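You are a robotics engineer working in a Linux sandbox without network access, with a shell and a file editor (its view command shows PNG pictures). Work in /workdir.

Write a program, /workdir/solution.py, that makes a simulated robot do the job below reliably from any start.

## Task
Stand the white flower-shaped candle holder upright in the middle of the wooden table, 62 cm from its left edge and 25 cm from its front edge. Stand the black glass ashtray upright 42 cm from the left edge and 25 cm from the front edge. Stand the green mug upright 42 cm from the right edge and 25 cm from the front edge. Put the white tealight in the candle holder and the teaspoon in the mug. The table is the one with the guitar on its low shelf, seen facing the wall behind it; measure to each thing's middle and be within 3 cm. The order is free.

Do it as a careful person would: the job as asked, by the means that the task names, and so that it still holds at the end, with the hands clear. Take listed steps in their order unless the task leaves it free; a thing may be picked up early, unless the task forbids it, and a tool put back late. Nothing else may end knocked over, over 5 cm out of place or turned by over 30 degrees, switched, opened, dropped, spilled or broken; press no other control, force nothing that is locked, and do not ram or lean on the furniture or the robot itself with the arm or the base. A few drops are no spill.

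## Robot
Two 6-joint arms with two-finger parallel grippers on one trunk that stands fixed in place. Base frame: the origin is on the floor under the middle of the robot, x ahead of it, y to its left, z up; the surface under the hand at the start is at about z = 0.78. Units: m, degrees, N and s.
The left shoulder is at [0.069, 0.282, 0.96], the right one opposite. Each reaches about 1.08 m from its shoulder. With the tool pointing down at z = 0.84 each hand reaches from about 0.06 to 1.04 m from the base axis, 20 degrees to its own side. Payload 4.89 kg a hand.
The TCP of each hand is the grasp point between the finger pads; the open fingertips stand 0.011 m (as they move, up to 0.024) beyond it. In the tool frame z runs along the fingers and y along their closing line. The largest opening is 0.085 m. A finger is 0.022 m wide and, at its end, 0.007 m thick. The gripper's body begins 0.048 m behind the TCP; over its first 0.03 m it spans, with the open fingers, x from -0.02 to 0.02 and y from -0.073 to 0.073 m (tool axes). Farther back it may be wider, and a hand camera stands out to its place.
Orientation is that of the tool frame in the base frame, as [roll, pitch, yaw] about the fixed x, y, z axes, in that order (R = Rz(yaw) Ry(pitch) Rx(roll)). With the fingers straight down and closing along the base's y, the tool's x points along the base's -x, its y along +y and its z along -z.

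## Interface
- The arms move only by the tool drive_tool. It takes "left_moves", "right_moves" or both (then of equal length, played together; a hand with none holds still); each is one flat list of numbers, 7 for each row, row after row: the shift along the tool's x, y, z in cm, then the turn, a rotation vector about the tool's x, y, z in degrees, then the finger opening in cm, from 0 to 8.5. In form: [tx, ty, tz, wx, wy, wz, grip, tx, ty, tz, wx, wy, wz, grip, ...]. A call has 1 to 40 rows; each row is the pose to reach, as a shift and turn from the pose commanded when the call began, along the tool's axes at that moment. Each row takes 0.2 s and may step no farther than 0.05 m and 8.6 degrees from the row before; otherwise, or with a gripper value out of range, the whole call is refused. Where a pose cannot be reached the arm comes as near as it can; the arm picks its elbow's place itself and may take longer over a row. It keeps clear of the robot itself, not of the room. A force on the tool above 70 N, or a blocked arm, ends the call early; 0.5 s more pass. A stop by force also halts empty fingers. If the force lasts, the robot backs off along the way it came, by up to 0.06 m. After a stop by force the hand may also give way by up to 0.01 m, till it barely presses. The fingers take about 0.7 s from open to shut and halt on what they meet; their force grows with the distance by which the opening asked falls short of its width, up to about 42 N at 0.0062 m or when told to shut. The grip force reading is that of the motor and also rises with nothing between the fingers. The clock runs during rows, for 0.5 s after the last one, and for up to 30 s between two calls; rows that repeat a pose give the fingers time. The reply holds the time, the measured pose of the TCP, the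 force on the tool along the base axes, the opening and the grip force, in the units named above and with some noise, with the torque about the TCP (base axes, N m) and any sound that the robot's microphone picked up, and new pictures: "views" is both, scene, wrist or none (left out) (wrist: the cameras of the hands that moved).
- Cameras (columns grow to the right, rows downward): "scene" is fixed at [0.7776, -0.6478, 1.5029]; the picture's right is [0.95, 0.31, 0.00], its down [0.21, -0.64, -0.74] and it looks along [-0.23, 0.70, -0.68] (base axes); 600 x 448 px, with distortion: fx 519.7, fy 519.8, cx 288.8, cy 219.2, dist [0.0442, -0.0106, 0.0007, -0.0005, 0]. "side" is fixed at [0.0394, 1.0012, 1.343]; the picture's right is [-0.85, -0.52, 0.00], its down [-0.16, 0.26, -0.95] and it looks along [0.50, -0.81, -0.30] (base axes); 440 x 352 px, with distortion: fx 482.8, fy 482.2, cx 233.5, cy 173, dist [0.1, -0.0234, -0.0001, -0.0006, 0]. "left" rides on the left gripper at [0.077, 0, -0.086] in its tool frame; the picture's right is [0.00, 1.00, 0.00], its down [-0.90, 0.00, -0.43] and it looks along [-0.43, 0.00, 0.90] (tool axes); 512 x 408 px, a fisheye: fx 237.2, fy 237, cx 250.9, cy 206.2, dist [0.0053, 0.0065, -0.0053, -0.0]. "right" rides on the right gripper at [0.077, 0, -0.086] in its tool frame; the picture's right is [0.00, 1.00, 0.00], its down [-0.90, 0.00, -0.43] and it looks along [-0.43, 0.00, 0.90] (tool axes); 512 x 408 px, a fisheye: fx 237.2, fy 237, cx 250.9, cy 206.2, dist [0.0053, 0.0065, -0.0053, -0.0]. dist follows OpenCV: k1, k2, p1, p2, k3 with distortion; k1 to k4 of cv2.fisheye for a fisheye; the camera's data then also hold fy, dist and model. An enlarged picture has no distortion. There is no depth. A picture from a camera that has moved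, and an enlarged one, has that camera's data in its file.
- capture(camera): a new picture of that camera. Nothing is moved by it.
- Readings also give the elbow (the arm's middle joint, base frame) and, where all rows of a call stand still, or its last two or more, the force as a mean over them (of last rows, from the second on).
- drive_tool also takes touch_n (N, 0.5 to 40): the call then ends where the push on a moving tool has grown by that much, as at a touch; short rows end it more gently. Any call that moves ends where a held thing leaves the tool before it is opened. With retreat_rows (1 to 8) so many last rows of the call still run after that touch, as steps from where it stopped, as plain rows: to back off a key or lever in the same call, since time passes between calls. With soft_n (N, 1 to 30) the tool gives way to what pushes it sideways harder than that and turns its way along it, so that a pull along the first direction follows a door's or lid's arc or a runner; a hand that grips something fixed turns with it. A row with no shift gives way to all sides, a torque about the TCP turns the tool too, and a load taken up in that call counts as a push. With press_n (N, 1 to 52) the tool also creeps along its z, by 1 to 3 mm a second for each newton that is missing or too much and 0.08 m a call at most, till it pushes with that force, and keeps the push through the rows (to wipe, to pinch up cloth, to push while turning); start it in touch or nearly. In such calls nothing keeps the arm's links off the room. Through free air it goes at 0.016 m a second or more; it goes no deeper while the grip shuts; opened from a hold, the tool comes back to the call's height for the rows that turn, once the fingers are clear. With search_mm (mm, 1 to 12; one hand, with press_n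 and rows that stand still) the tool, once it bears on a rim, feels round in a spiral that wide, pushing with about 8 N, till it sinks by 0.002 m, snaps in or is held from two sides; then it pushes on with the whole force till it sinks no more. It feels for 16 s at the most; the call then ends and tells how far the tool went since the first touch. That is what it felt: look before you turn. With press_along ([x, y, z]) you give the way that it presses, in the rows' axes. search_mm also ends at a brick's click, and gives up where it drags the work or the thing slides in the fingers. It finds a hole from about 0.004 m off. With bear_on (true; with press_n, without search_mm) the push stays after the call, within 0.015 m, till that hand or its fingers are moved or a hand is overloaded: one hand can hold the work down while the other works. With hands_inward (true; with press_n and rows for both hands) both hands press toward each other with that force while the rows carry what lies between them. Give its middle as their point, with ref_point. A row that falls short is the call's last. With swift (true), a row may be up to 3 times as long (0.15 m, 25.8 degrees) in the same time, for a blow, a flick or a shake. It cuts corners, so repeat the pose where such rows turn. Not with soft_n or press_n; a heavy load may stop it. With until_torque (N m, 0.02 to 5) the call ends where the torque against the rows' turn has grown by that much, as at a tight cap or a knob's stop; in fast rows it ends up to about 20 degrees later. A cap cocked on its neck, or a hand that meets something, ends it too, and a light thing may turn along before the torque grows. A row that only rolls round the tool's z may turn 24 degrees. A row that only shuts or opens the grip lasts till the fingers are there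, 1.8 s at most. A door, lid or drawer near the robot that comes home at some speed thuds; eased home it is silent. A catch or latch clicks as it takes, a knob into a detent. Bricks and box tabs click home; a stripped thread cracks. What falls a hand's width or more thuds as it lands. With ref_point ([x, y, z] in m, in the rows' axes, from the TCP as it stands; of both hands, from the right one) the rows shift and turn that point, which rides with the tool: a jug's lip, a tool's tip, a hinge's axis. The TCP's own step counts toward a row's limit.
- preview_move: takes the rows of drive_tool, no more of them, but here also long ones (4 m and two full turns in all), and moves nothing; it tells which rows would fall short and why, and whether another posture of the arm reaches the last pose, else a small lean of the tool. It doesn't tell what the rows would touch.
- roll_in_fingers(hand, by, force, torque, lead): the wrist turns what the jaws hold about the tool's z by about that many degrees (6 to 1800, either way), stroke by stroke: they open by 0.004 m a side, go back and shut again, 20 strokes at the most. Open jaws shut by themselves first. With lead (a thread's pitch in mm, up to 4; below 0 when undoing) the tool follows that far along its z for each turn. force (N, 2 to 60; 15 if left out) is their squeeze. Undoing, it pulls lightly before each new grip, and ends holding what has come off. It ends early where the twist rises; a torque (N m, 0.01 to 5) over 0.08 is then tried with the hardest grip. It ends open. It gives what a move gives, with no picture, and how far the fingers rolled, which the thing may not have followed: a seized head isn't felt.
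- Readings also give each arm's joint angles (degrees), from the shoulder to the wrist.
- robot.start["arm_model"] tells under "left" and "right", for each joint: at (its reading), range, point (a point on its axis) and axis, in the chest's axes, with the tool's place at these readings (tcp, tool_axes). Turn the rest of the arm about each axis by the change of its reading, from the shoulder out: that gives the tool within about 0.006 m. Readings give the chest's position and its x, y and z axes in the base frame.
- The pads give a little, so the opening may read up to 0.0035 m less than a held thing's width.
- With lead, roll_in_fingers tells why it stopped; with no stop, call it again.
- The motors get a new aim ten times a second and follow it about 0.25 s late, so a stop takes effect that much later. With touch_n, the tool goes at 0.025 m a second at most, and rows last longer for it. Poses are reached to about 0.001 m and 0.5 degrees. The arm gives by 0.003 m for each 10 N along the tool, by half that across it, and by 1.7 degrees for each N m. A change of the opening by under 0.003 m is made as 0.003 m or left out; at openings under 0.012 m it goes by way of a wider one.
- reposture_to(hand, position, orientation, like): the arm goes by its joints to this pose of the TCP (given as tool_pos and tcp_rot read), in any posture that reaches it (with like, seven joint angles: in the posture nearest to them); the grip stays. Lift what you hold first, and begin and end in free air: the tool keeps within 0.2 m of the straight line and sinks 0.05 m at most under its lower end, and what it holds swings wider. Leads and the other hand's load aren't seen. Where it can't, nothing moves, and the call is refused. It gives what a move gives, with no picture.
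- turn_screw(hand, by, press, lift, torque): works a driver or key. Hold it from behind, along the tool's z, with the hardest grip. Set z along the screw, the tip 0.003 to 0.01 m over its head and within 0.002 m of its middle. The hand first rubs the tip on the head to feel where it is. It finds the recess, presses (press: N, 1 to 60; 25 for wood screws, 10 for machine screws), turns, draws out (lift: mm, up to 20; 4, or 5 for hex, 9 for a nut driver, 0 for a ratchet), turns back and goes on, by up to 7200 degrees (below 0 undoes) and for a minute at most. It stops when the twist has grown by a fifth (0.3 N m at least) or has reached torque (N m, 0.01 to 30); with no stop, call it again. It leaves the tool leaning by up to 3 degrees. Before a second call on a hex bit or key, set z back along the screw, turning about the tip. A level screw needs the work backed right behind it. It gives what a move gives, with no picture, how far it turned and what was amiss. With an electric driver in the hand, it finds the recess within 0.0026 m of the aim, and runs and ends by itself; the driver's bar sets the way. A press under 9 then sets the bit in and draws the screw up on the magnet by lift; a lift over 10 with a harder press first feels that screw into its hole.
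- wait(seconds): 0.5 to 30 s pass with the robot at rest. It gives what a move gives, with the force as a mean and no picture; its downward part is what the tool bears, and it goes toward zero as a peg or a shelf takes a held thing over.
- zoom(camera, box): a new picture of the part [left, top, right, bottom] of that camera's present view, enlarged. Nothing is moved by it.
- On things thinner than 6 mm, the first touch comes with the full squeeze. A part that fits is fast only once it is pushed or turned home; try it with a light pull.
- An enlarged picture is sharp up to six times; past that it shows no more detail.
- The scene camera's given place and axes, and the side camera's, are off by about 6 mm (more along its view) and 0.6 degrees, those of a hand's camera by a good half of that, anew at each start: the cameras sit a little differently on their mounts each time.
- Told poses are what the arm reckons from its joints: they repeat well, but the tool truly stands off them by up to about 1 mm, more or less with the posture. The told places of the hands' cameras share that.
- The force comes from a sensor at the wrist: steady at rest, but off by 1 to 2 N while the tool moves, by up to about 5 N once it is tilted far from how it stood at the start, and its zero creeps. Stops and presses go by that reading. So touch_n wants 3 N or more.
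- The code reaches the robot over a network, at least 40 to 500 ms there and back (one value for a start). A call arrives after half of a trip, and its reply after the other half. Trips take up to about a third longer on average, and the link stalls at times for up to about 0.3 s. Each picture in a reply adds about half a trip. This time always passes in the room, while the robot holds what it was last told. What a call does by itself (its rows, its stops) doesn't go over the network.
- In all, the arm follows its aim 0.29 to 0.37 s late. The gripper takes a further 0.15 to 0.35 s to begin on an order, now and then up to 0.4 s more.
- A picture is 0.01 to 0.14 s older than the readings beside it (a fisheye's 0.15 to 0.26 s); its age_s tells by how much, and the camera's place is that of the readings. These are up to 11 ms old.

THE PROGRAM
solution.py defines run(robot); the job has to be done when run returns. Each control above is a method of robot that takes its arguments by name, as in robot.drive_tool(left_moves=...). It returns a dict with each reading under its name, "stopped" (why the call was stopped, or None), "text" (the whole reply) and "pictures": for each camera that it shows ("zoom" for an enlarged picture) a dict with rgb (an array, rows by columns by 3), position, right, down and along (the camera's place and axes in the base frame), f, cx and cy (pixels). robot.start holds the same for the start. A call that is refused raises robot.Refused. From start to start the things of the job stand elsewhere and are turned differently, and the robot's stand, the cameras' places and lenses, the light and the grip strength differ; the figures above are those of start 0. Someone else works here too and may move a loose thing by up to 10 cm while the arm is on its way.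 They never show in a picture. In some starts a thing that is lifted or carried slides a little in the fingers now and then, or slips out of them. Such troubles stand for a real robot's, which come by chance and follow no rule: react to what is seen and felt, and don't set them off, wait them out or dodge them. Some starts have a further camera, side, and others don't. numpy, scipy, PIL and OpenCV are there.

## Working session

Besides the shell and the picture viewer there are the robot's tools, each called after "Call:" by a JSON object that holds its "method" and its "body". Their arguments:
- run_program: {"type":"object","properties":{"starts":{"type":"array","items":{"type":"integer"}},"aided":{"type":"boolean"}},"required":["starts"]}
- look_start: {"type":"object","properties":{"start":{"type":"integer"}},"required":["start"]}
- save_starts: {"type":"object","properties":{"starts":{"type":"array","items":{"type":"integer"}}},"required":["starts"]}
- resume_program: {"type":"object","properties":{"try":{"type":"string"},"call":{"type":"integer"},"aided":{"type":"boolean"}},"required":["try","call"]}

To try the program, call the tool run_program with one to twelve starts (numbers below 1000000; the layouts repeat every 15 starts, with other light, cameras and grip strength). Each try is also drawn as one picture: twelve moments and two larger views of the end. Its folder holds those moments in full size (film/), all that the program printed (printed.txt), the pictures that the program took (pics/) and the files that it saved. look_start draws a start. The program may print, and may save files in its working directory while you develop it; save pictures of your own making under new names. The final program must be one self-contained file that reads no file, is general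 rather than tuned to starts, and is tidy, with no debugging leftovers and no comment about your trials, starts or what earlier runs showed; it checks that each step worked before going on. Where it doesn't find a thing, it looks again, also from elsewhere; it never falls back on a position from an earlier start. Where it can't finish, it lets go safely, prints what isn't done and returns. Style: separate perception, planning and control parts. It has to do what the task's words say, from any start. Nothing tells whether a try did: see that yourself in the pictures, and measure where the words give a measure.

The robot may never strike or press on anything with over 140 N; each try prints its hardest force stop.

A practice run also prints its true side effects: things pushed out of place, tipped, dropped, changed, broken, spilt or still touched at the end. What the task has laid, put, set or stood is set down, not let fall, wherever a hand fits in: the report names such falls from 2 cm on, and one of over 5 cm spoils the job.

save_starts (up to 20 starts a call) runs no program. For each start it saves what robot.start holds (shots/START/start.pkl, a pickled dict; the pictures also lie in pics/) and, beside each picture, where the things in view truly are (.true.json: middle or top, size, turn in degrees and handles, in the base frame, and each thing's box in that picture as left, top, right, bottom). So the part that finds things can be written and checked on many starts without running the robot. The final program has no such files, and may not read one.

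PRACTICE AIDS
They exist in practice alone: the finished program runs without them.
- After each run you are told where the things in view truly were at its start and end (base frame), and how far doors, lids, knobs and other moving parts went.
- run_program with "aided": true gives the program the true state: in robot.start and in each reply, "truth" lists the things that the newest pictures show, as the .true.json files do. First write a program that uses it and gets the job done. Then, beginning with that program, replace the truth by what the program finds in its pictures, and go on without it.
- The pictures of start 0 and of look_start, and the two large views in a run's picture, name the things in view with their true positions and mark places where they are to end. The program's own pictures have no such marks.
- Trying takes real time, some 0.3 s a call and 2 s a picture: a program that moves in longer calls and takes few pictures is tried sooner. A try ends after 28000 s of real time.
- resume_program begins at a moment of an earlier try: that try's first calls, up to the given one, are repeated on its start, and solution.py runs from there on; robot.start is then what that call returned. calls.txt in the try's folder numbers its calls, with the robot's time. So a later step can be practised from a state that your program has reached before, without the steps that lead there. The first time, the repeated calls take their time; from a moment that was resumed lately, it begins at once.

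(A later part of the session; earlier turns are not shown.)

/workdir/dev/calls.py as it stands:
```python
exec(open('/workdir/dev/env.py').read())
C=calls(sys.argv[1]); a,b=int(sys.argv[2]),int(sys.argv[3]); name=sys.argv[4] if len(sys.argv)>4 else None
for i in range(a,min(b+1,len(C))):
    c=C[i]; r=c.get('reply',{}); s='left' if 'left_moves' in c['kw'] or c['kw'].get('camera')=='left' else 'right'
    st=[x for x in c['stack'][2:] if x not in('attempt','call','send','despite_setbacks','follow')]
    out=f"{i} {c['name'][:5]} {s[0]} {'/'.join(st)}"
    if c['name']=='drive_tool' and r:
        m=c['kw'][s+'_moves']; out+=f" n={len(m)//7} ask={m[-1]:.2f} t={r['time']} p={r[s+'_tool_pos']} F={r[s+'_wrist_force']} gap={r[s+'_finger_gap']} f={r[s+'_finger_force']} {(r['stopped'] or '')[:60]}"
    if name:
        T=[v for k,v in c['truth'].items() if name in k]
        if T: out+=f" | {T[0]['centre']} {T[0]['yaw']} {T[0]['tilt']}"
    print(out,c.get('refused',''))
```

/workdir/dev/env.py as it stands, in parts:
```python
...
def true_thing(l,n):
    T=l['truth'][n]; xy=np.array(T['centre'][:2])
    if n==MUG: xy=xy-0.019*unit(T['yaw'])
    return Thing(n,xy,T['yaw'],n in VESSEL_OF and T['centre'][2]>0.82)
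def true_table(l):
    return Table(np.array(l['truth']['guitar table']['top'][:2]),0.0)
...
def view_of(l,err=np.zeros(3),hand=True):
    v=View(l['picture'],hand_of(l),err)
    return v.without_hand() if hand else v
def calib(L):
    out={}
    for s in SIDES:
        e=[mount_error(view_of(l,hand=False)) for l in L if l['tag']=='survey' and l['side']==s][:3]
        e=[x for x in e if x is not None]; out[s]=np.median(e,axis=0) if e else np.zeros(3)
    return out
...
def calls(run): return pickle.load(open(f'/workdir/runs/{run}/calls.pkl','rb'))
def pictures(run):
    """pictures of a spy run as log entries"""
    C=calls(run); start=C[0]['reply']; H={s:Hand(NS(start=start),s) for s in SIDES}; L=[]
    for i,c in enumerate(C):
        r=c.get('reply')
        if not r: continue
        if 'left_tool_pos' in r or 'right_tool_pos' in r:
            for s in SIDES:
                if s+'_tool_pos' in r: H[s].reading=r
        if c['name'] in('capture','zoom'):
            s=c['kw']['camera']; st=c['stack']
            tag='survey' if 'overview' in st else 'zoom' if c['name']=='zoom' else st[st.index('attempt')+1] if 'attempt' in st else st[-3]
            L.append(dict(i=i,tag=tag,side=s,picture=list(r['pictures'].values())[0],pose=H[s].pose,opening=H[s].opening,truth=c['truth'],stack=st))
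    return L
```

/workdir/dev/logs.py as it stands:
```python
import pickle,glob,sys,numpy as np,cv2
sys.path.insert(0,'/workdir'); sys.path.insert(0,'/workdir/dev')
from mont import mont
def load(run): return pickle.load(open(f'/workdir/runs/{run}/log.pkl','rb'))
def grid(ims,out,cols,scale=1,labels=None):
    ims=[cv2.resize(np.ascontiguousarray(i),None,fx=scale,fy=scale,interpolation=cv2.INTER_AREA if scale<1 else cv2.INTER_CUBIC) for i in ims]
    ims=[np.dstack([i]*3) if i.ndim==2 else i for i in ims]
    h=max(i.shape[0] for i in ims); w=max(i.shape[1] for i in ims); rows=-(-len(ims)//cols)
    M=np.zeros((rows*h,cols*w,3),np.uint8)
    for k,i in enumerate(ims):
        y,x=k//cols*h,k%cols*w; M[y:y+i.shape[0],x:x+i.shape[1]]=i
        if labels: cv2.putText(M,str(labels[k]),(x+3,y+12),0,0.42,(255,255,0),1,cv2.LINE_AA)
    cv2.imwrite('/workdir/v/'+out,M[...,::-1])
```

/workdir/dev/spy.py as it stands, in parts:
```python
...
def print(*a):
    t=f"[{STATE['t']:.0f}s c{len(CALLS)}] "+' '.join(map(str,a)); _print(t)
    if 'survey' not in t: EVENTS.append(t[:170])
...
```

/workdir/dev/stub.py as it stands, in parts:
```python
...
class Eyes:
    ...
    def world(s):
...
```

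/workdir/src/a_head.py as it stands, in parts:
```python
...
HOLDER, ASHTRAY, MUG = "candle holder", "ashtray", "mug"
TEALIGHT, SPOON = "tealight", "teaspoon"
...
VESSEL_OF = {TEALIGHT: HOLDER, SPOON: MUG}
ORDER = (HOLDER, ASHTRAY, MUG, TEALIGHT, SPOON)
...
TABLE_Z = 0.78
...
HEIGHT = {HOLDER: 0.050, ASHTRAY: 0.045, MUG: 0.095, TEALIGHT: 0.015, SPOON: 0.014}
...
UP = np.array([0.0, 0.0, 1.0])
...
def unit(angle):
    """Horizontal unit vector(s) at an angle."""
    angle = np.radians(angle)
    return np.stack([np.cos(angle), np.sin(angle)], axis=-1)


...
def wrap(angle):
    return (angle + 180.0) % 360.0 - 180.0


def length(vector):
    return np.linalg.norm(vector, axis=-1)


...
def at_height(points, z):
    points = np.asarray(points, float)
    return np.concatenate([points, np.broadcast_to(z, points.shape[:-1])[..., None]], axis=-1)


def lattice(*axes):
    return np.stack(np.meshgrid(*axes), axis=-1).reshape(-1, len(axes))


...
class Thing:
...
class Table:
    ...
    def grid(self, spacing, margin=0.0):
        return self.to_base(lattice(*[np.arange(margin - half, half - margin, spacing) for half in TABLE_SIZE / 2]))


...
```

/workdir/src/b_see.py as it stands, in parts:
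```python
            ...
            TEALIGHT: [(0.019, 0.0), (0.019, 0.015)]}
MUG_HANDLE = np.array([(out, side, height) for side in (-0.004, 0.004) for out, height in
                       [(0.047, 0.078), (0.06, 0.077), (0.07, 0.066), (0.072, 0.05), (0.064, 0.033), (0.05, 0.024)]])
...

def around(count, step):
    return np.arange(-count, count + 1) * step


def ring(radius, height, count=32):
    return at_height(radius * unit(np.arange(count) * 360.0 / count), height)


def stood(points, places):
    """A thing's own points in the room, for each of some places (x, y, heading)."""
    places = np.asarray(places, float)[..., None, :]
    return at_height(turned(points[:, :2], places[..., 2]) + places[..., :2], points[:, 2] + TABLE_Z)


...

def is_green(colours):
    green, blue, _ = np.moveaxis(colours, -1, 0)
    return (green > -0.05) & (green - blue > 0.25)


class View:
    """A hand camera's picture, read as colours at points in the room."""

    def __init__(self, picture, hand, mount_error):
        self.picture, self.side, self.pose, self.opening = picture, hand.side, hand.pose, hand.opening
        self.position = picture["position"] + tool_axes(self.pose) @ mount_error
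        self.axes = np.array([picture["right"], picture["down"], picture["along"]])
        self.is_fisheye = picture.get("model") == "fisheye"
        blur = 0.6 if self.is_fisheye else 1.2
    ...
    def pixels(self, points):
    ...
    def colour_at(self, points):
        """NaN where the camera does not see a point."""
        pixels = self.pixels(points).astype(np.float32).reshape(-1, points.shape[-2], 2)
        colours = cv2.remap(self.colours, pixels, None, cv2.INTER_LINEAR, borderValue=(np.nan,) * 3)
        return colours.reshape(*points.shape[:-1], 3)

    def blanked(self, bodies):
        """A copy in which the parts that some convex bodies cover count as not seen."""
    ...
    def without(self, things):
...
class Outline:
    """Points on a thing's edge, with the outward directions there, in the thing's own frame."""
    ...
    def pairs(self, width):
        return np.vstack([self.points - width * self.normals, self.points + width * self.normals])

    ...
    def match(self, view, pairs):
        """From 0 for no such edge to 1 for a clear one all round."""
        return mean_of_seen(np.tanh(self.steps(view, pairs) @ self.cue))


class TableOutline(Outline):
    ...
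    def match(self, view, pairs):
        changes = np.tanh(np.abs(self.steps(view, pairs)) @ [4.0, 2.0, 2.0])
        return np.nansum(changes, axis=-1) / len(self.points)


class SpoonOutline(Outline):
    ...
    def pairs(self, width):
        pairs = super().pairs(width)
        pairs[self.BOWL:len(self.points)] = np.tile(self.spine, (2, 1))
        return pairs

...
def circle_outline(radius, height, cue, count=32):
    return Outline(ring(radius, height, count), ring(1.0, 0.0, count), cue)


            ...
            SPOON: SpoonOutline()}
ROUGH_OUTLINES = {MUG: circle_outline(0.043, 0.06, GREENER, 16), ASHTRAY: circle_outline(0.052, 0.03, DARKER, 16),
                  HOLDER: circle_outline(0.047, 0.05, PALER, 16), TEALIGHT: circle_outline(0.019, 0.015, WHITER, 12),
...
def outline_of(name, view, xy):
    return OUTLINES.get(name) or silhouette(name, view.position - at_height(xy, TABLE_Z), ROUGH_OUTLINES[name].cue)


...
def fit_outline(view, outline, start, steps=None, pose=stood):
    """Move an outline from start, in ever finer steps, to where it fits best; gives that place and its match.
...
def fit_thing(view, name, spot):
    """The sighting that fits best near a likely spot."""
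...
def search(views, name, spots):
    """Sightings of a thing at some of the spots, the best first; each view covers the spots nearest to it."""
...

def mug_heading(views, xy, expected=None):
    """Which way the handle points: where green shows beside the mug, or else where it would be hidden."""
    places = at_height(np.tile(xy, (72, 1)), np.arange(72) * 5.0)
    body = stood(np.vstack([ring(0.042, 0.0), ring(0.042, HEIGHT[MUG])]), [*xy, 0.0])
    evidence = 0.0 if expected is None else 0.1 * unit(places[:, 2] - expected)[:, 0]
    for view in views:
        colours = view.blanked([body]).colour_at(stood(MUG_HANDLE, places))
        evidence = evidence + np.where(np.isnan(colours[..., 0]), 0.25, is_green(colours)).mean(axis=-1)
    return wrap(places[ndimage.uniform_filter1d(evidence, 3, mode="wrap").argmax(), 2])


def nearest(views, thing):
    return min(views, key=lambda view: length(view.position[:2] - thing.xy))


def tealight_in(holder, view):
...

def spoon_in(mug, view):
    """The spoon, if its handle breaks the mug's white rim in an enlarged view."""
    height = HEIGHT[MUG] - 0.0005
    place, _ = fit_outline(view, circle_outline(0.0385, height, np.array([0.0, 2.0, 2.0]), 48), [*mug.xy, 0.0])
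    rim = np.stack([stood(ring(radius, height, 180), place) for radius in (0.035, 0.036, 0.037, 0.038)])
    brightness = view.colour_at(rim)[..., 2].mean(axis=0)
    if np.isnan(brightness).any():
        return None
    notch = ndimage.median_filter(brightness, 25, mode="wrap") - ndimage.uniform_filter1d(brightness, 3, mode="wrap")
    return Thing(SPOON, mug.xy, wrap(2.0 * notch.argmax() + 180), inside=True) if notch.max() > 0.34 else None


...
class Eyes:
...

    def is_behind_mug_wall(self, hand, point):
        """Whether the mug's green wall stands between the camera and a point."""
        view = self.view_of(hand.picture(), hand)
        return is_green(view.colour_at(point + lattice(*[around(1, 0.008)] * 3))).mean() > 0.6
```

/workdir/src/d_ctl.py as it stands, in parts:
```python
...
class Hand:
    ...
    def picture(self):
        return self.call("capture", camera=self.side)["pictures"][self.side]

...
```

View /workdir/v/dip.png

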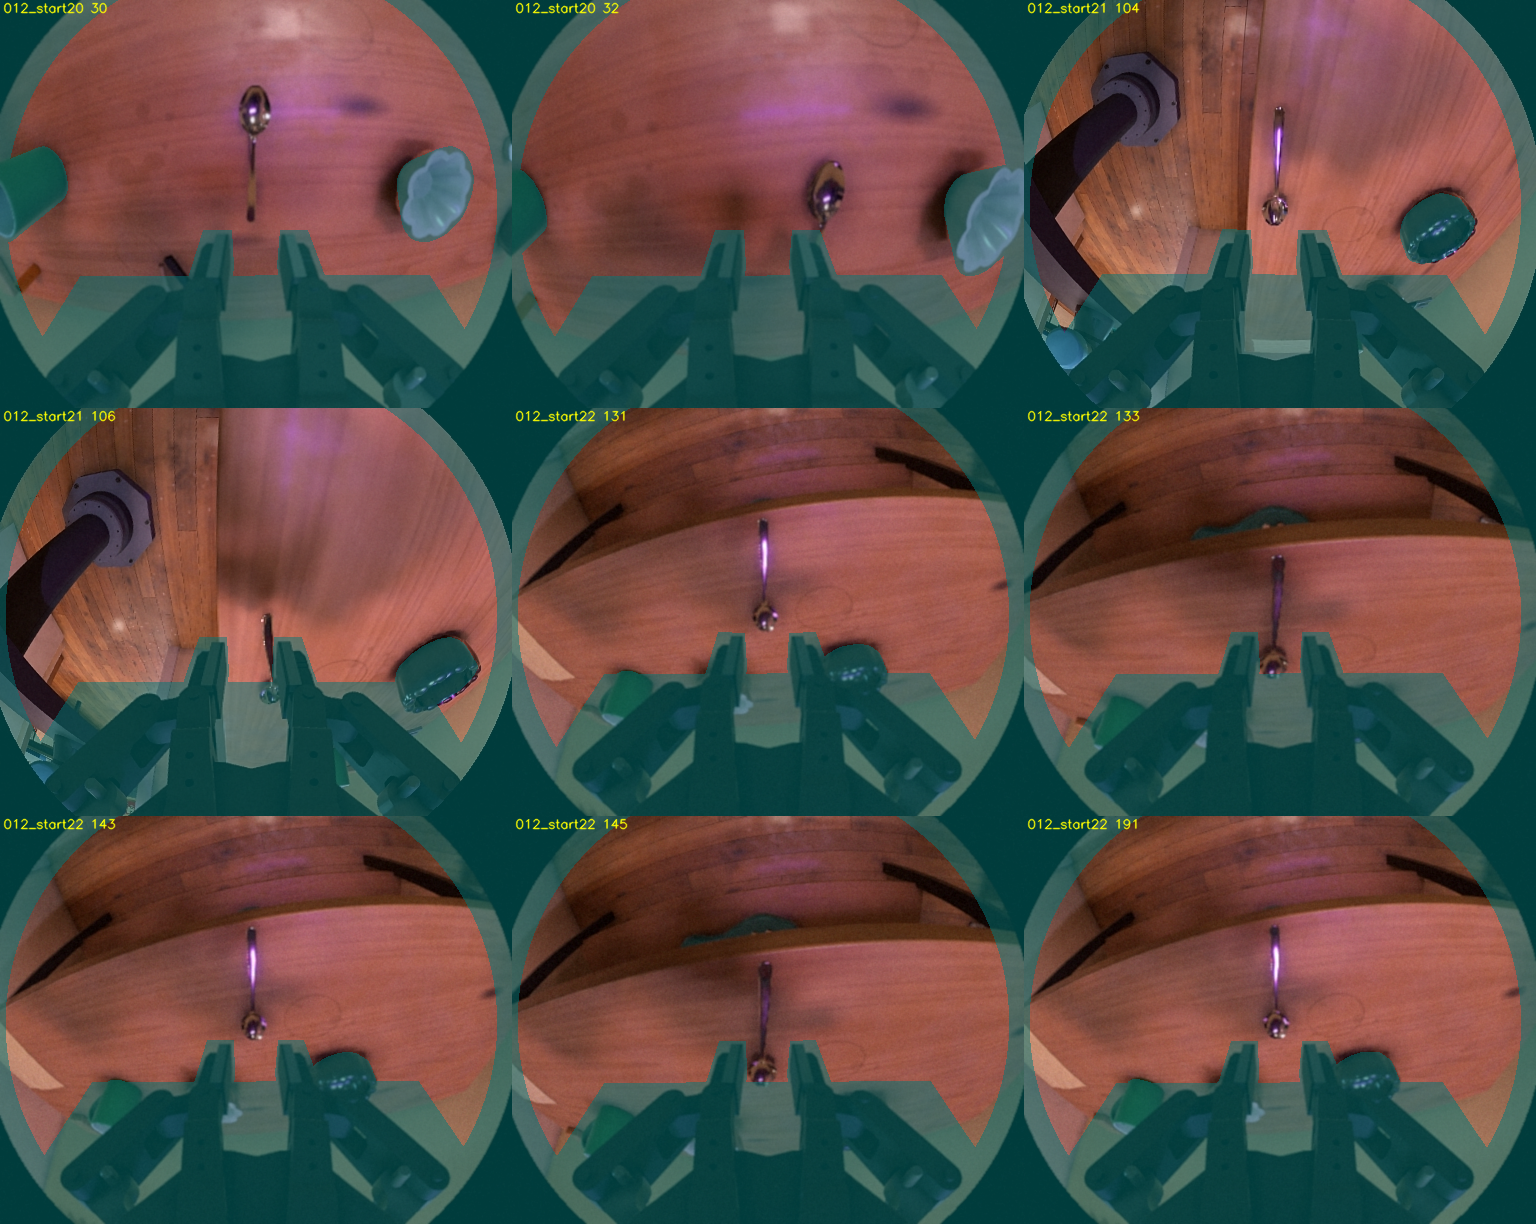

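```bash
cd /workdir && python3 - <<'E'
exec(open('/workdir/dev/env.py').read())
ims=[];lab=[]
for r in ['012_start20','012_start27','012_start22']:
    L=pictures(r); C=calib(L); S=[l for l in L if l['tag']=='survey']; n=0
    for a,b in zip(S[::2],S[1::2]):
        views=[view_of(l,C[l['side']]) for l in (a,b)]; T=true_thing(b,MUG)
        s=search(views,MUG,true_table(b).grid(0.008))[0].thing; h=mug_heading(views,s.xy)
        if abs(wrap(h-T.heading))>20 and n<2:
            n+=1
            for v in views:
                im=v.picture['rgb'].copy(); g=is_green(v.colours); im2=im.copy(); im2[g]=(0,255,0)
                u=v.pixels(at_height(T.xy,0.83)).astype(int); 
                def crop(i): return cv2.resize(i[max(u[1]-50,0):u[1]+50,max(u[0]-50,0):u[0]+50],(380,380),interpolation=cv2.INTER_NEAREST)
                c=crop(im2)
                for p in v.pixels(stood(MUG_HANDLE,[*s.xy,T.heading])): cv2.circle(c,tuple(((p-u+50.5)*3.8).astype(int).tolist()),2,(255,0,255),-1)
                ims+= [crop(im),c]; lab+=[f"{r} {a['i']} {h}",'']
grid(ims,'dip.png',4,1,lab)
E
```

```text
(no output)
```

View /workdir/v/dip.png

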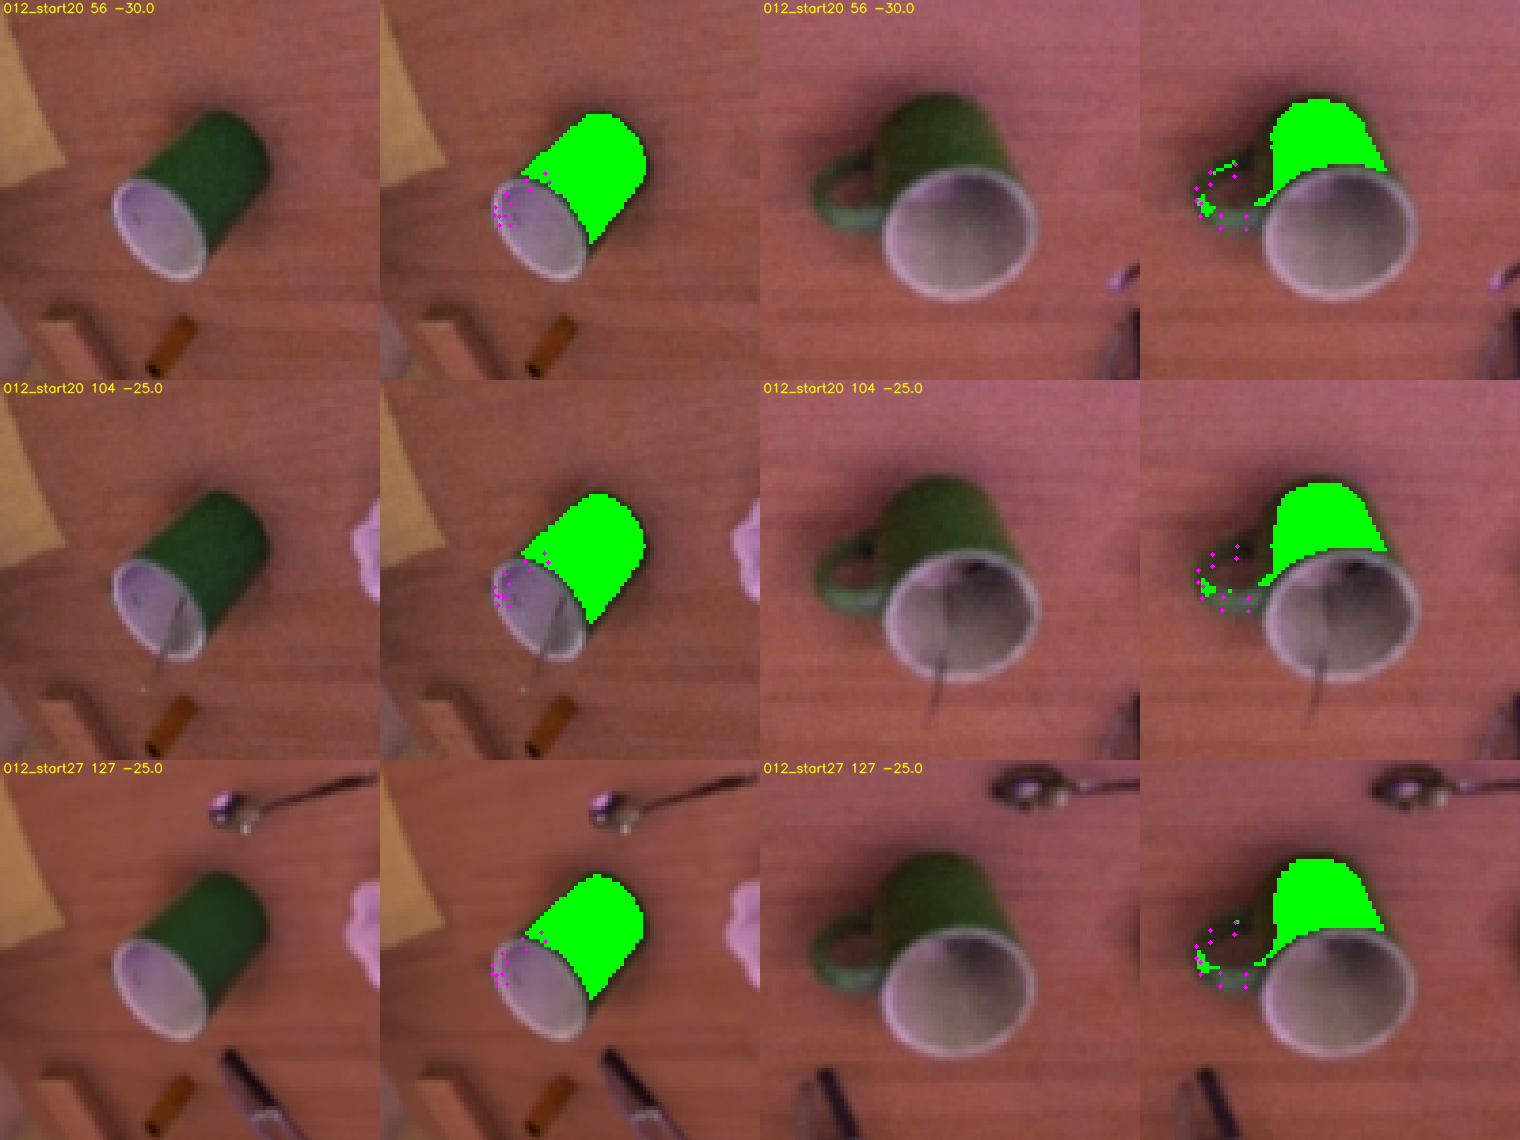

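```bash
cd /workdir && python3 - <<'E'
s=open('dev/env.py').read()
s=s.replace("""st[st.index('attempt')+1] if 'attempt' in st else st[-3]""","""'hover' if 'approach' in st else 'runup' if 'take' in st else 'carry' if 'carry' in st else 'dip' if 'dip_spoon' in st else st[-3]""")
s=s.replace("L.append(dict(i=i,","L.append(dict(name=c.get('about'),i=i,")
s+='''
def every_log():
    for p in sorted(glob.glob('/workdir/runs/0*')):
        r=os.path.basename(p); n=int(r[:3])
        if n in(7,8,9):
            L=load(r)
            for l in L: l['tag'],_,l['name']=l['tag'].partition(':')
            yield r,L
        elif n>=12 and os.path.exists(p+'/calls.pkl'):
            L=pictures(r)
            if L and L[0]['truth']: yield r,L
'''
open('dev/env.py','w').write(s)
s=open('src/b_see.py').read()
old=s[s.index("def mug_heading"):s.index("def nearest")]
new='''def mug_heading(views, xy, expected=None):
    """Which way the handle points: where dark green shows beside the mug, or else where it would be hidden."""
    places = at_height(np.tile(xy, (72, 1)), np.arange(72) * 5.0)
    body = stood(np.vstack([ring(0.042, 0.0), ring(0.042, HEIGHT[MUG])]), [*xy, 0.0])
    evidence = np.zeros(72) if expected is None else 0.1 * unit(places[:, 2] - expected)[:, 0]
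    for view in views:
        colours = view.blanked([body]).colour_at(stood(MUG_HANDLE, places))
        if np.isfinite(colours).any():
            green, _, bright = np.moveaxis(colours - np.nanmedian(colours, axis=(0, 1)), -1, 0)
            likeness = np.clip(green / 0.25 - 0.6, 0.0, 1.0) * (bright < 0.35)
            evidence += np.where(np.isnan(green), 0.25, likeness).mean(axis=-1)
    return wrap(places[ndimage.uniform_filter1d(evidence, 3, mode="wrap").argmax(), 2])


'''
s=s.replace(old,new)
old=s[s.index("def is_green"):s.index("class View")]
s=s.replace(old,'')
open('src/b_see.py','w').write(s)
E
cat > dev/thead.py <<'E'
exec(open('/workdir/dev/env.py').read())
E=[];F=[];D=[]
for r,L in every_log():
    C=calib(L); S=[l for l in L if l['tag']=='survey']
    for a,b in zip(S[::2],S[1::2]):
        views=[view_of(l,C[l['side']]) for l in (a,b)]; T=true_thing(b,MUG)
        s=fit_thing(nearest(views,T),MUG,T.xy).thing; e=wrap(mug_heading(views,s.xy)-T.heading); E.append(e)
        if abs(e)>15: print(r,a.get('i'),e)
    for l in L:
        T=true_thing(l,MUG)
        if l['tag'] in('hover','runup','carry') and length(T.xy-l['pose'][:2])<0.14:
            v=view_of(l,C[l['side']]).without([true_thing(l,o) for o in ORDER if o not in(MUG,SPOON)]); s=fit_thing(v,MUG,T.xy)
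            if s.match<0.33: continue
            e=wrap(mug_heading([v],s.thing.xy,T.heading+10)-T.heading); F.append(e)
            if abs(e)>20: print('close',r,l['tag'],l['name'],l.get('i'),e)
        if l['tag']=='dip':
            v=view_of(l,C[l['side']]); s=fit_thing(v,MUG,T.xy)
            o=outline_of(MUG,v,T.xy); 
            def direct(xy): o=outline_of(MUG,v,xy); return round(float(o.match(v,stood(o.pairs(0.006),[*xy,0]))),2)
            print('dip',r,l['i'],np.round((s.thing.xy-T.xy)*1000),round(s.match,2),direct(T.xy),'off',[direct(T.xy+0.05*unit(a+l['pose'][3])) for a in range(0,360,60)])
print(len(E),np.mean(E),np.std(E),len(F),np.std(F))
E
python3 dev/thead.py
```

```text
close 009_start5 carry None None 111.0
dip 012_start20 74 [-0. -1.] 0.68 0.6 off [0.01, 0.14, -0.21, 0.15, 0.01, 0.13]
dip 012_start21 129 [2. 1.] 0.66 0.6 off [0.04, 0.14, -0.08, 0.13, -0.12, 0.19]
dip 012_start22 117 [-1. -1.] 0.64 0.73 off [0.03, 0.07, 0.12, 0.27, -0.05, 0.0]
dip 012_start22 226 [-1. -2.] 0.63 0.77 off [0.07, -0.03, -0.14, -0.02, -0.04, 0.01]
dip 012_start22 253 [-1. -1.] 0.46 0.44 off [0.04, -0.07, -0.07, 0.01, -0.04, -0.13]
dip 012_start22 280 [-1. -2.] 0.66 0.76 off [0.07, -0.04, -0.14, -0.04, -0.02, 0.0]
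dip 012_start22 329 [1. 1.] 0.37 0.45 off [0.1, -0.06, -0.06, -0.0, -0.05, -0.1]
dip 012_start22 356 [-1. -2.] 0.68 0.8 off [0.07, -0.04, -0.13, 0.0, -0.03, 0.04]
dip 012_start22 383 [-1. -2.] 0.53 0.44 off [0.06, -0.03, -0.01, 0.04, -0.06, -0.11]
dip 012_start22 410 [-1. -2.] 0.63 0.79 off [0.06, -0.0, -0.13, -0.0, 0.02, 0.04]
dip 012_start22 437 [0. 1.] 0.41 0.4 off [0.06, -0.07, -0.02, -0.01, -0.06, -0.08]
dip 012_start22 482 [-1. -2.] 0.66 0.76 off [0.09, -0.03, -0.14, 0.04, -0.0, 0.03]
dip 012_start22 510 [-1. -1.] 0.47 0.38 off [0.08, -0.02, -0.02, 0.05, 0.01, -0.05]
dip 012_start27 53 [-0. -1.] 0.65 0.78 off [0.29, 0.06, -0.08, 0.02, -0.1, 0.04]
dip 012_start27 80 [ 0. -2.] 0.68 0.7 off [0.29, 0.14, 0.2, 0.08, -0.04, 0.07]
dip 012_start27 190 [-14.  -7.] 0.33 0.26 off [0.19, 0.26, 0.11, 0.05, -0.03, 0.27]
149 -1.1946308724832215 1.6776375701458912 86 12.239083280446309
```

```bash
cd /workdir && cat > dev/tdip.py <<'E'
exec(open('/workdir/dev/env.py').read())
rim=circle_outline(0.0385, HEIGHT[MUG]-0.0005, np.array([0.0, 2.0, 2.0]), 48)
for r,L in every_log():
    if int(r[:3])<12: continue
    C=calib(L)
    for l in L:
        T=true_thing(l,MUG)
        if l['tag']=='dip':
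            v=view_of(l,C[l['side']]); out=[]
            for d in [np.zeros(2),[0.006,0.004]]+[0.05*unit(a+l['pose'][3]) for a in range(0,360,60)]:
                p,m=fit_outline(v,rim,[*(T.xy+d),0]); out.append((round(length(p[:2]-T.xy-d)*1000),round(m,2)))
            print(r,l['i'],out)
E
python3 dev/tdip.py
```

```text
012_start20 74 [(2, 0.56), (9, 0.56), (10, 0.15), (17, 0.09), (2, 0.05), (15, 0.12), (4, 0.09), (12, 0.19)]
012_start21 129 [(2, 0.68), (7, 0.69), (8, 0.09), (14, 0.18), (16, 0.16), (2, 0.04), (6, 0.09), (4, 0.14)]
012_start22 117 [(1, 0.84), (8, 0.84), (13, 0.12), (6, 0.15), (2, 0.14), (17, 0.06), (17, 0.11), (15, 0.07)]
012_start22 226 [(1, 0.58), (9, 0.58), (5, 0.09), (15, 0.08), (9, 0.14), (12, 0.06), (14, 0.08), (8, 0.06)]
012_start22 253 [(2, 0.58), (9, 0.58), (10, 0.1), (14, 0.12), (10, 0.14), (16, 0.05), (15, 0.09), (9, 0.12)]
012_start22 280 [(1, 0.56), (8, 0.56), (20, 0.11), (14, 0.09), (9, 0.13), (17, 0.05), (13, 0.09), (17, 0.06)]
012_start22 329 [(2, 0.56), (9, 0.56), (10, 0.1), (15, 0.13), (8, 0.15), (24, 0.07), (13, 0.14), (13, 0.11)]
012_start22 356 [(1, 0.62), (8, 0.62), (9, 0.09), (21, 0.1), (10, 0.12), (21, 0.04), (5, 0.06), (9, 0.07)]
012_start22 383 [(2, 0.58), (9, 0.58), (12, 0.09), (11, 0.12), (11, 0.17), (19, 0.09), (14, 0.11), (9, 0.11)]
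012_start22 410 [(1, 0.59), (8, 0.6), (13, 0.09), (22, 0.1), (6, 0.12), (11, 0.02), (5, 0.07), (7, 0.07)]
012_start22 437 [(2, 0.57), (9, 0.57), (3, 0.09), (16, 0.12), (6, 0.11), (14, 0.08), (14, 0.13), (11, 0.14)]
012_start22 482 [(1, 0.6), (8, 0.6), (10, 0.08), (20, 0.09), (4, 0.14), (14, 0.04), (14, 0.07), (14, 0.06)]
012_start22 510 [(2, 0.63), (9, 0.64), (10, 0.07), (13, 0.09), (16, 0.09), (17, 0.04), (20, 0.1), (14, 0.08)]
012_start27 53 [(1, 0.82), (8, 0.82), (14, 0.1), (20, 0.1), (16, 0.1), (9, 0.06), (16, 0.12), (16, 0.12)]
012_start27 80 [(1, 0.81), (8, 0.81), (20, 0.1), (11, 0.16), (21, 0.08), (17, 0.1), (19, 0.14), (18, 0.13)]
012_start27 190 [(1, 0.32), (8, 0.32), (7, 0.04), (18, 0.14), (1, 0.1), (17, 0.09), (8, 0.12), (7, 0.14)]
```

```bash
cd /workdir && python3 - <<'E'
s=open('src/b_see.py').read()
old=s[s.index("def spoon_in"):s.index("    rim = np.stack(")]
new='''def fit_rim(mug, view):
    """The place and match of the mug's white rim, near where the mug is thought to be."""
    points = ring(0.0385, RIM_HEIGHT, 48)
    normals = np.cross(np.cross(UP, points), view.position - at_height(mug.xy, TABLE_Z) - points)
    return fit_outline(view, Outline(points, normals / length(normals)[:, None], RIM_CUE), [*mug.xy, 0.0])


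def spoon_in(mug, view):
    """The spoon, if its handle breaks the mug's white rim in an enlarged view."""
    place, _ = fit_rim(mug, view)
'''
s=s.replace(old,new).replace("ring(radius, height, 180), place)","ring(radius, RIM_HEIGHT, 180), place)")
s=s.replace("MUG_HANDLE = np","RIM_HEIGHT, RIM_CUE = HEIGHT[MUG] - 0.0005, np.array([0.0, 2.0, 2.0])\nMUG_HANDLE = np",1)
old=s[s.index("    def is_behind_mug_wall"):]
new='''    def sees_rim(self, hand, mug):
        """Whether the mug's mouth is still where it was."""
        place, match = fit_rim(mug, self.view_of(hand.picture(), hand))
        return match > 0.3 and length(place[:2] - mug.xy) < 0.015
'''
s=s.replace(old,new)
open('src/b_see.py','w').write(s)
s=open('dev/tdip.py').read()
s=s.replace("fit_outline(v,rim,[*(T.xy+d),0])","fit_rim(Thing(MUG,T.xy+d),v)")
open('dev/tdip.py','w').write(s)
E
python3 dev/tdip.py | cut -c1-140;  python3 dev/teyes.py 15 | cut -c1-150 | grep IN
```

```text
012_start20 74 [(5, 0.26), (6, 0.26), (8, 0.16), (16, 0.15), (20, 0.11), (14, 0.08), (7, 0.1), (11, 0.2)]
012_start21 129 [(2, 0.76), (7, 0.76), (9, 0.18), (22, 0.46), (17, 0.13), (17, 0.05), (20, 0.08), (4, 0.17)]
012_start22 117 [(1, 0.89), (8, 0.9), (14, 0.15), (10, 0.19), (12, 0.15), (17, 0.07), (15, 0.14), (15, 0.06)]
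012_start22 226 [(1, 0.63), (8, 0.63), (20, 0.1), (16, 0.08), (9, 0.15), (17, 0.03), (12, 0.09), (9, 0.1)]
012_start22 253 [(2, 0.65), (9, 0.65), (11, 0.15), (15, 0.1), (7, 0.14), (16, 0.09), (15, 0.1), (10, 0.16)]
012_start22 280 [(1, 0.61), (8, 0.61), (18, 0.15), (14, 0.1), (8, 0.15), (17, 0.06), (13, 0.08), (9, 0.09)]
012_start22 329 [(2, 0.6), (9, 0.6), (14, 0.12), (15, 0.11), (8, 0.18), (21, 0.1), (16, 0.16), (13, 0.13)]
012_start22 356 [(1, 0.68), (8, 0.68), (11, 0.1), (21, 0.09), (10, 0.13), (17, 0.03), (16, 0.11), (5, 0.09)]
012_start22 383 [(1, 0.61), (9, 0.6), (13, 0.14), (11, 0.1), (13, 0.15), (20, 0.11), (16, 0.16), (9, 0.11)]
012_start22 410 [(1, 0.65), (8, 0.65), (11, 0.09), (21, 0.09), (11, 0.13), (11, 0.03), (5, 0.07), (6, 0.08)]
012_start22 437 [(2, 0.62), (9, 0.61), (16, 0.16), (16, 0.09), (3, 0.11), (16, 0.08), (7, 0.12), (14, 0.14)]
012_start22 482 [(1, 0.66), (8, 0.66), (10, 0.1), (20, 0.09), (5, 0.16), (15, 0.02), (6, 0.07), (8, 0.12)]
012_start22 510 [(2, 0.69), (9, 0.69), (18, 0.09), (16, 0.05), (9, 0.12), (17, 0.07), (15, 0.1), (7, 0.11)]
012_start27 53 [(1, 0.88), (8, 0.88), (14, 0.1), (20, 0.14), (21, 0.08), (4, 0.06), (11, 0.1), (20, 0.13)]
012_start27 80 [(1, 0.88), (8, 0.88), (21, 0.1), (12, 0.22), (18, 0.15), (17, 0.09), (18, 0.18), (18, 0.17)]
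012_start27 190 [(2, 0.4), (8, 0.12), (18, 0.09), (3, 0.19), (11, 0.06), (18, 0.09), (20, 0.06), (11, 0.17)]
007_start0 5 0.7s [-3. -1.] -0.2 ['candl 2', 'ashtr 2', 'mug 3/-1', 'teali 4 IN', 'teasp 18/-5 IN'] 10
008_start1 6 0.7s [-3.  2.] -0.1 ['candl 3', 'ashtr 1', 'mug 1/-1', 'teali 6 IN', 'teasp 23/2 IN'] 13
008_start2 5 0.7s [-2.  2.] -0.1 ['candl 2', 'ashtr 3', 'mug 1/-2', 'teali 4 IN', 'teasp 15/5 IN'] 7
008_start3 6 0.7s [-1. -2.] 0.1 ['candl 4', 'ashtr 2', 'mug 5/-1', 'teali 7 IN', 'teasp 13/5 IN'] 7
008_start4 5 0.8s [-4.  2.] -0.1 ['candl 4', 'ashtr 1', 'mug 3/0', 'teali 8 IN', 'teasp 17/0 IN'] 5
009_start10 5 0.7s [-5. -1.] 0.0 ['candl 4', 'ashtr 3', 'mug 4/0', 'teali 7 IN', 'teasp 20/3 IN'] 11
009_start11 6 0.7s [-3. -4.] 0.1 ['candl 5', 'ashtr 4', 'mug 4/-2', 'teali 2 IN', 'teasp 20/0 IN'] 9
009_start12 6 0.7s [-3. -4.] -0.0 ['candl 4', 'ashtr 3', 'mug 7/-1', 'teali 14 IN', 'teasp 27/2 IN'] 10
009_start13 5 0.7s [-1. -5.] -0.2 ['candl 4', 'ashtr 4', 'mug 6/-2', 'teali 9 IN', 'teasp 11/-2 IN'] 7
009_start14 0 0.6s [-0. -2.] -0.2 ['candl 1', 'ashtr 2', 'mug 2/0', 'teali 3', 'teasp MISSING'] 13
009_start14 3 0.7s [-0. -2.] -0.2 ['candl 1', 'ashtr 1', 'mug 3/0', 'teali 3', 'teasp 14/-1 IN'] 10
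009_start5 9 0.8s [-3. -3.] -0.0 ['candl 6', 'ashtr 6', 'mug 2/0', 'teali 6 IN', 'teasp 16/3 IN'] 7
009_start6 4 0.6s [-2. -1.] -0.1 ['candl 2', 'ashtr 3', 'mug 3/1', 'teali 4 IN', 'teasp 2/2'] 7
009_start7 6 0.7s [-3. -0.] -0.2 ['candl 2', 'ashtr 1', 'mug 1/0', 'teali 4 IN', 'teasp 22/-1 IN'] 10
009_start8 6 0.5s [-3.  2.] -0.0 ['candl 4', 'ashtr 1', 'mug 2/-1', 'teali 6 IN', 'teasp 16/-4 IN'] 7
009_start9 5 0.7s [-2.  5.] -0.3 ['candl 3', 'ashtr 3', 'mug 1/-1', 'teali 7 IN', 'teasp 17/3 IN'] 9
```

```bash
cd /workdir && python3 - <<'E'
s=open('src/b_see.py').read()
old=s[s.index("def fit_rim"):s.index("def spoon_in")]
s=s.replace(old,'')
s=s.replace("    place, _ = fit_rim(mug, view)\n","    place, _ = fit_outline(view, MUG_RIM, mug.place * [1, 1, 0])\n")
s=s.replace("RIM_HEIGHT, RIM_CUE = HEIGHT[MUG] - 0.0005, np.array([0.0, 2.0, 2.0])\n","RIM_HEIGHT = HEIGHT[MUG] - 0.0005\n")
s=s.replace("ROUGH_OUTLINES = {","MUG_RIM = circle_outline(0.0385, RIM_HEIGHT, np.array([0.0, 2.0, 2.0]), 48)\nROUGH_OUTLINES = {",1)
old=s[s.index("    def sees_rim"):]
new='''    def shows_still(self, hand, world, name, held=None):
        """Whether a thing is still where it was; the hand is near it, and sees it in part or very aslant."""
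        thing = world.things[name]
        view = self.view_of(hand.picture(), hand).without(world.without(name, held).things.values())
        outlines = [outline_of(name, view, thing.xy)] + [MUG_RIM] * (name == MUG)
        fits = [fit_outline(view, outline, thing.place * [1, 1, outline.turn_step > 0]) for outline in outlines]
        return any(match > NEAR_MATCH[name] and length(place[:2] - thing.xy) < 0.016 for place, match in fits)
'''
s=s.replace(old,new)
s=s.replace("\n\n\ndef around","\nNEAR_MATCH = {MUG: 0.3, ASHTRAY: 0.3, HOLDER: 0.45, TEALIGHT: 0.5, SPOON: 0.3}\n\n\ndef around")
open('src/b_see.py','w').write(s)
s=open('dev/env.py').read()
s=s.replace("""            L.append(dict(name=c.get('about'),i=i,""","""            if tag in('hover','runup','carry','dip') and c['truth']:
                p=H[s].pose; opts=[MUG] if tag=='dip' else ORDER
                m=[x for x in PR if x[0]<=i+1]; about=m[-1][1] if m else None
                if tag=='carry': about=VESSEL_OF[about]
                if tag=='dip': about=MUG
                c['about']=about
            L.append(dict(name=c.get('about'),i=i,""")
s=s.replace("""    for i,c in enumerate(C):
        r=c.get""","""    import re
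    PR=[(int(a),b) for a,b in re.findall(r'c(\\d+)\\] > (.*?) (?:left|right)',open(f'/workdir/runs/{run}/printed.txt').read().split('-----')[0])]
    for i,c in enumerate(C):
        r=c.get""")
s=s.replace("if x[0]<=i+1]","if x[0]<=i]")
open('dev/env.py','w').write(s)
E
cat > dev/tstill.py <<'E'
exec(open('/workdir/dev/env.py').read())
from collections import defaultdict
R=defaultdict(list); rng=np.random.default_rng(0)
for r,L in every_log():
    C=calib(L); prev=None
    for l in L:
        if l['tag']=='hover': prev=l
        if l['tag'] not in('runup','dip') or l['name'] in(None,'None'): continue
        n=l['name']; T=true_thing(l,n)
        if l['tag']=='runup' and length(true_thing(prev,n).xy-T.xy)>0.01: continue
        v=view_of(l,C[l['side']]).without([true_thing(l,o) for o in ORDER if o!=n and not(l['tag']=='dip' and o==SPOON)])
        if n==HOLDER: T.heading=fit_thing(v,n,T.xy).thing.heading
        def fits(xy):
            O=[outline_of(n,v,xy)]+[MUG_RIM]*(n==MUG)
            F=[fit_outline(v,o,[*xy,T.heading*(o.turn_step>0)]) for o in O]
            return max([m for p,m in F if length(p[:2]-xy)<0.016],default=0)
        a=fits(T.xy+0.003*unit(rng.uniform(0,360))); b=[fits(T.xy+rng.uniform(0.04,0.08)*unit(w)) for w in range(0,360,45)]
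        R[l['tag'],n].append([a,*b])
        if a<NEAR_MATCH[n]+0.05: print(r,l.get('i'),n,round(a,2))
for k,a in R.items():
    a=np.array(a); print(k,len(a),'true',np.round(np.percentile(a[:,0],[0,10,50]),2),'false',np.round(np.percentile(a[:,1:],[50,90,97,100]),2))
E
python3 dev/tstill.py
```

```text
009_start10 None ashtray 0
('runup', 'mug') 14 true [0.71 0.76 0.81] false [0.07 0.13 0.19 0.24]
('runup', 'teaspoon') 43 true [0.43 0.49 0.68] false [0.06 0.21 0.29 0.42]
('runup', 'candle holder') 15 true [0.97 1.   1.  ] false [0.13 0.19 0.23 0.28]
('runup', 'ashtray') 13 true [0.   0.41 0.49] false [0.13 0.21 0.26 0.29]
('runup', 'tealight') 15 true [0.68 0.7  0.94] false [0.06 0.22 0.28 0.33]
('dip', 'mug') 16 true [0.4  0.56 0.63] false [0.13 0.2  0.24 0.37]
```

```bash
cd /workdir && python3 - <<'E'
s=open('dev/tstill.py').read()
old=s[s.index("            F=[fit_outline"):s.index("        a=fits")]
new='''            tr=[*xy,T.heading*(n!=MUG and n!=ASHTRAY)]+lattice(around(4,0.002),around(4,0.002),[0.0])
            return max(o.match(v,stood(o.pairs(float(sys.argv[1])),tr)).max() for o in O)
'''
open('dev/tstill.py','w').write(s.replace(old,new))
E
python3 dev/tstill.py 0.002; python3 dev/tstill.py 0.004
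```

```text
('runup', 'mug') 14 true [0.77 0.83 0.86] false [0.08 0.14 0.18 0.32]
('runup', 'teaspoon') 43 true [0.44 0.53 0.72] false [0.06 0.21 0.28 0.4 ]
('runup', 'candle holder') 15 true [0.97 1.   1.  ] false [0.13 0.19 0.23 0.28]
('runup', 'ashtray') 13 true [0.54 0.58 0.61] false [0.15 0.21 0.26 0.33]
('runup', 'tealight') 15 true [0.81 0.88 0.99] false [0.08 0.2  0.31 0.37]
('dip', 'mug') 16 true [0.47 0.63 0.73] false [0.16 0.24 0.29 0.39]
('runup', 'mug') 14 true [0.71 0.72 0.78] false [0.11 0.2  0.24 0.39]
('runup', 'teaspoon') 43 true [0.47 0.56 0.8 ] false [0.08 0.25 0.37 0.51]
('runup', 'candle holder') 15 true [0.99 1.   1.  ] false [0.16 0.26 0.29 0.3 ]
('runup', 'ashtray') 13 true [0.74 0.79 0.86] false [0.18 0.3  0.35 0.41]
('runup', 'tealight') 15 true [0.93 0.96 1.  ] false [0.1  0.3  0.35 0.51]
('dip', 'mug') 16 true [0.52 0.55 0.72] false [0.21 0.31 0.37 0.4 ]
```

```bash
cd /workdir && python3 dev/calls.py 012_start20 49 54 spoon | cut -c1-260; python3 dev/calls.py 012_start20 119 123 tealight| cut -c1-260; python3 dev/calls.py 012_start21 93 97 spoon| cut -c1-260; python3 dev/calls.py 012_start22 459 462 spoon| cut -c1-260; python3 - <<'E'
import pickle
C=pickle.load(open('/workdir/runs/009_start14/calls.pkl','rb'))
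for i,(n,r,T) in enumerate(C):
    if n=='drive_tool':
        t=T['candle holder']
        if t['centre'][2]>0.806 or t['tilt']>0 or r['stopped'] and 'left the' in r['stopped']: print(i,r['time'],r['left_tool_pos'],r['left_finger_gap'],r['left_finger_force'],r['right_finger_gap'],t['centre'],t['tilt'],(r['stopped'] or '')[:70])
E
```

```text
49 drive r take/take/go n=2 ask=2.80 t=110.7 p=[0.8943, 0.0095, 0.8074] F=[0.2, 0.4, -0.1] gap=0.0285 f=0.1  | [0.874, 0.02, 0.787] 170.0 0 
50 drive r take/take/grasp/grasp/set_opening n=1 ask=0.00 t=112.5 p=[0.8943, 0.0095, 0.8075] F=[-0.3, 0.9, -0.1] gap=0.0073 f=28.8  | [0.873, 0.018, 0.787] 170.0 5 
51 drive r carry/go n=4 ask=0.00 t=114.2 p=[0.8941, 0.0094, 0.8265] F=[-0.1, 0.4, -1.2] gap=0.0073 f=29.3  | [0.873, 0.018, 0.806] 170.0 5 
52 drive r carry n=20 ask=0.00 t=118.8 p=[0.8307, -0.2053, 0.9218] F=[-0.3, 1.6, -0.1] gap=0.0 f=21.2 stopped in row 19 (right hand): the held thing left the tool | [0.842, -0.111, 0.787] 134.0 13 
53 drive r let_go/go n=6 ask=0.00 t=121.0 p=[0.8277, -0.2158, 0.9709] F=[-0.7, 1.8, -1.0] gap=0.0 f=21.8  | [0.842, -0.111, 0.787] 134.0 13 
54 drive r survey/survey/travel n=10 ask=8.50 t=123.9 p=[0.6289, -0.3709, 1.1794] F=[0.2, 1.4, -0.3] gap=0.0853 f=0.0  | [0.842, -0.111, 0.787] 134.0 13 
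119 drive l carry/go n=4 ask=0.00 t=255.3 p=[0.7747, 0.3677, 0.8253] F=[-0.7, 0.4, -0.5] gap=0.0372 f=28.4  | [0.775, 0.369, 0.807] 6.0 1 
120 drive l carry n=37 ask=0.00 t=258.4 p=[0.787, 0.2332, 0.8252] F=[-0.1, -0.1, -0.7] gap=0.022 f=1.7 stopped in row 12 (left hand): the held thing left the tool; | [0.783, 0.273, 0.787] 6.0 0 
121 drive l let_go/release/set_opening n=1 ask=6.00 t=260.4 p=[0.7871, 0.2328, 0.8252] F=[-0.1, 0.1, -0.4] gap=0.0605 f=0.1  | [0.783, 0.273, 0.787] 6.0 0 
122 drive l let_go/go n=6 ask=6.00 t=262.5 p=[0.7868, 0.233, 0.8747] F=[-0.1, -0.1, -0.9] gap=0.0605 f=0.0  | [0.783, 0.273, 0.787] 6.0 0 
123 drive l survey/survey/travel n=15 ask=8.50 t=266.5 p=[0.6288, 0.1688, 1.18] F=[-0.4, -0.2, -0.5] gap=0.0853 f=0.1  | [0.783, 0.273, 0.787] 6.0 0 
93 drive l take/take/go n=2 ask=2.80 t=203.2 p=[0.6159, 0.2116, 0.8069] F=[-0.6, 0.8, 0.4] gap=0.0275 f=0.1  | [0.618, 0.186, 0.787] -86.0 0 
94 drive l take/take/grasp/grasp/set_opening n=1 ask=0.00 t=204.7 p=[0.616, 0.2116, 0.8069] F=[-1.1, 0.6, 0.5] gap=0.0076 f=28.5  | [0.618, 0.186, 0.787] -87.0 0 
95 drive l carry/go n=4 ask=0.00 t=206.1 p=[0.6152, 0.2124, 0.827] F=[-1.2, 0.7, -0.4] gap=0.0 f=23.7 stopped in row 4 (left hand): the held thing left the tool;  | [0.618, 0.189, 0.787] -86.0 0 
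96 drive l let_go/go n=6 ask=0.00 t=208.0 p=[0.6148, 0.2279, 0.8743] F=[-0.8, 0.5, -0.5] gap=0.0 f=24.1  | [0.618, 0.189, 0.787] -86.0 0 
97 drive l survey/survey/travel n=20 ask=8.50 t=212.6 p=[0.6782, 0.2171, 1.1807] F=[0.1, 0.0, -1.0] gap=0.0853 f=0.1  | [0.618, 0.189, 0.787] -86.0 0 
459 drive r carry/go n=4 ask=0.00 t=1286.2 p=[0.576, -0.4474, 0.827] F=[2.6, 0.4, 1.3] gap=0.0071 f=22.7  | [0.594, -0.429, 0.808] 45.0 0 
460 drive r carry n=19 ask=0.00 t=1289.1 p=[0.6026, -0.3436, 0.8777] F=[2.9, 0.3, 1.5] gap=0.0 f=18.1 stopped in row 10 (right hand): the held thing left the tool | [0.605, -0.358, 0.787] 52.0 18 
461 drive r let_go/go n=6 ask=0.00 t=1291.3 p=[0.5857, -0.3655, 0.9194] F=[3.1, 0.5, 1.4] gap=0.0 f=18.5  | [0.605, -0.358, 0.787] 52.0 18 
462 drive r survey/survey/travel n=25 ask=8.50 t=1297.3 p=[0.5781, -0.3662, 1.1797] F=[0.1, 0.2, 0.2] gap=0.0851 f=0.1  | [0.605, -0.358, 0.787] 52.0 18 
80 131.2 [0.4193, 0.3984, 1.1584] 0.0853 0.0 0.0741 [0.632, -0.033, 0.83] 0 
82 135.2 [0.4193, 0.3983, 1.1584] 0.0853 0.2 0.0696 [0.791, -0.101, 0.832] 3 
84 136.5 [0.4193, 0.3984, 1.1584] 0.0853 0.0 0.0696 [0.792, -0.1, 0.832] 3 
85 140.4 [0.4192, 0.3984, 1.1584] 0.0853 0.1 0.0696 [0.792, -0.101, 0.806] 2 stopped in row 17 (right hand): the force on the tool changed by as mu
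86 141.7 [0.4192, 0.3984, 1.1584] 0.0853 0.0 0.0696 [0.792, -0.101, 0.805] 1 stopped in row 3 (right hand): the force on the tool changed by as muc
```

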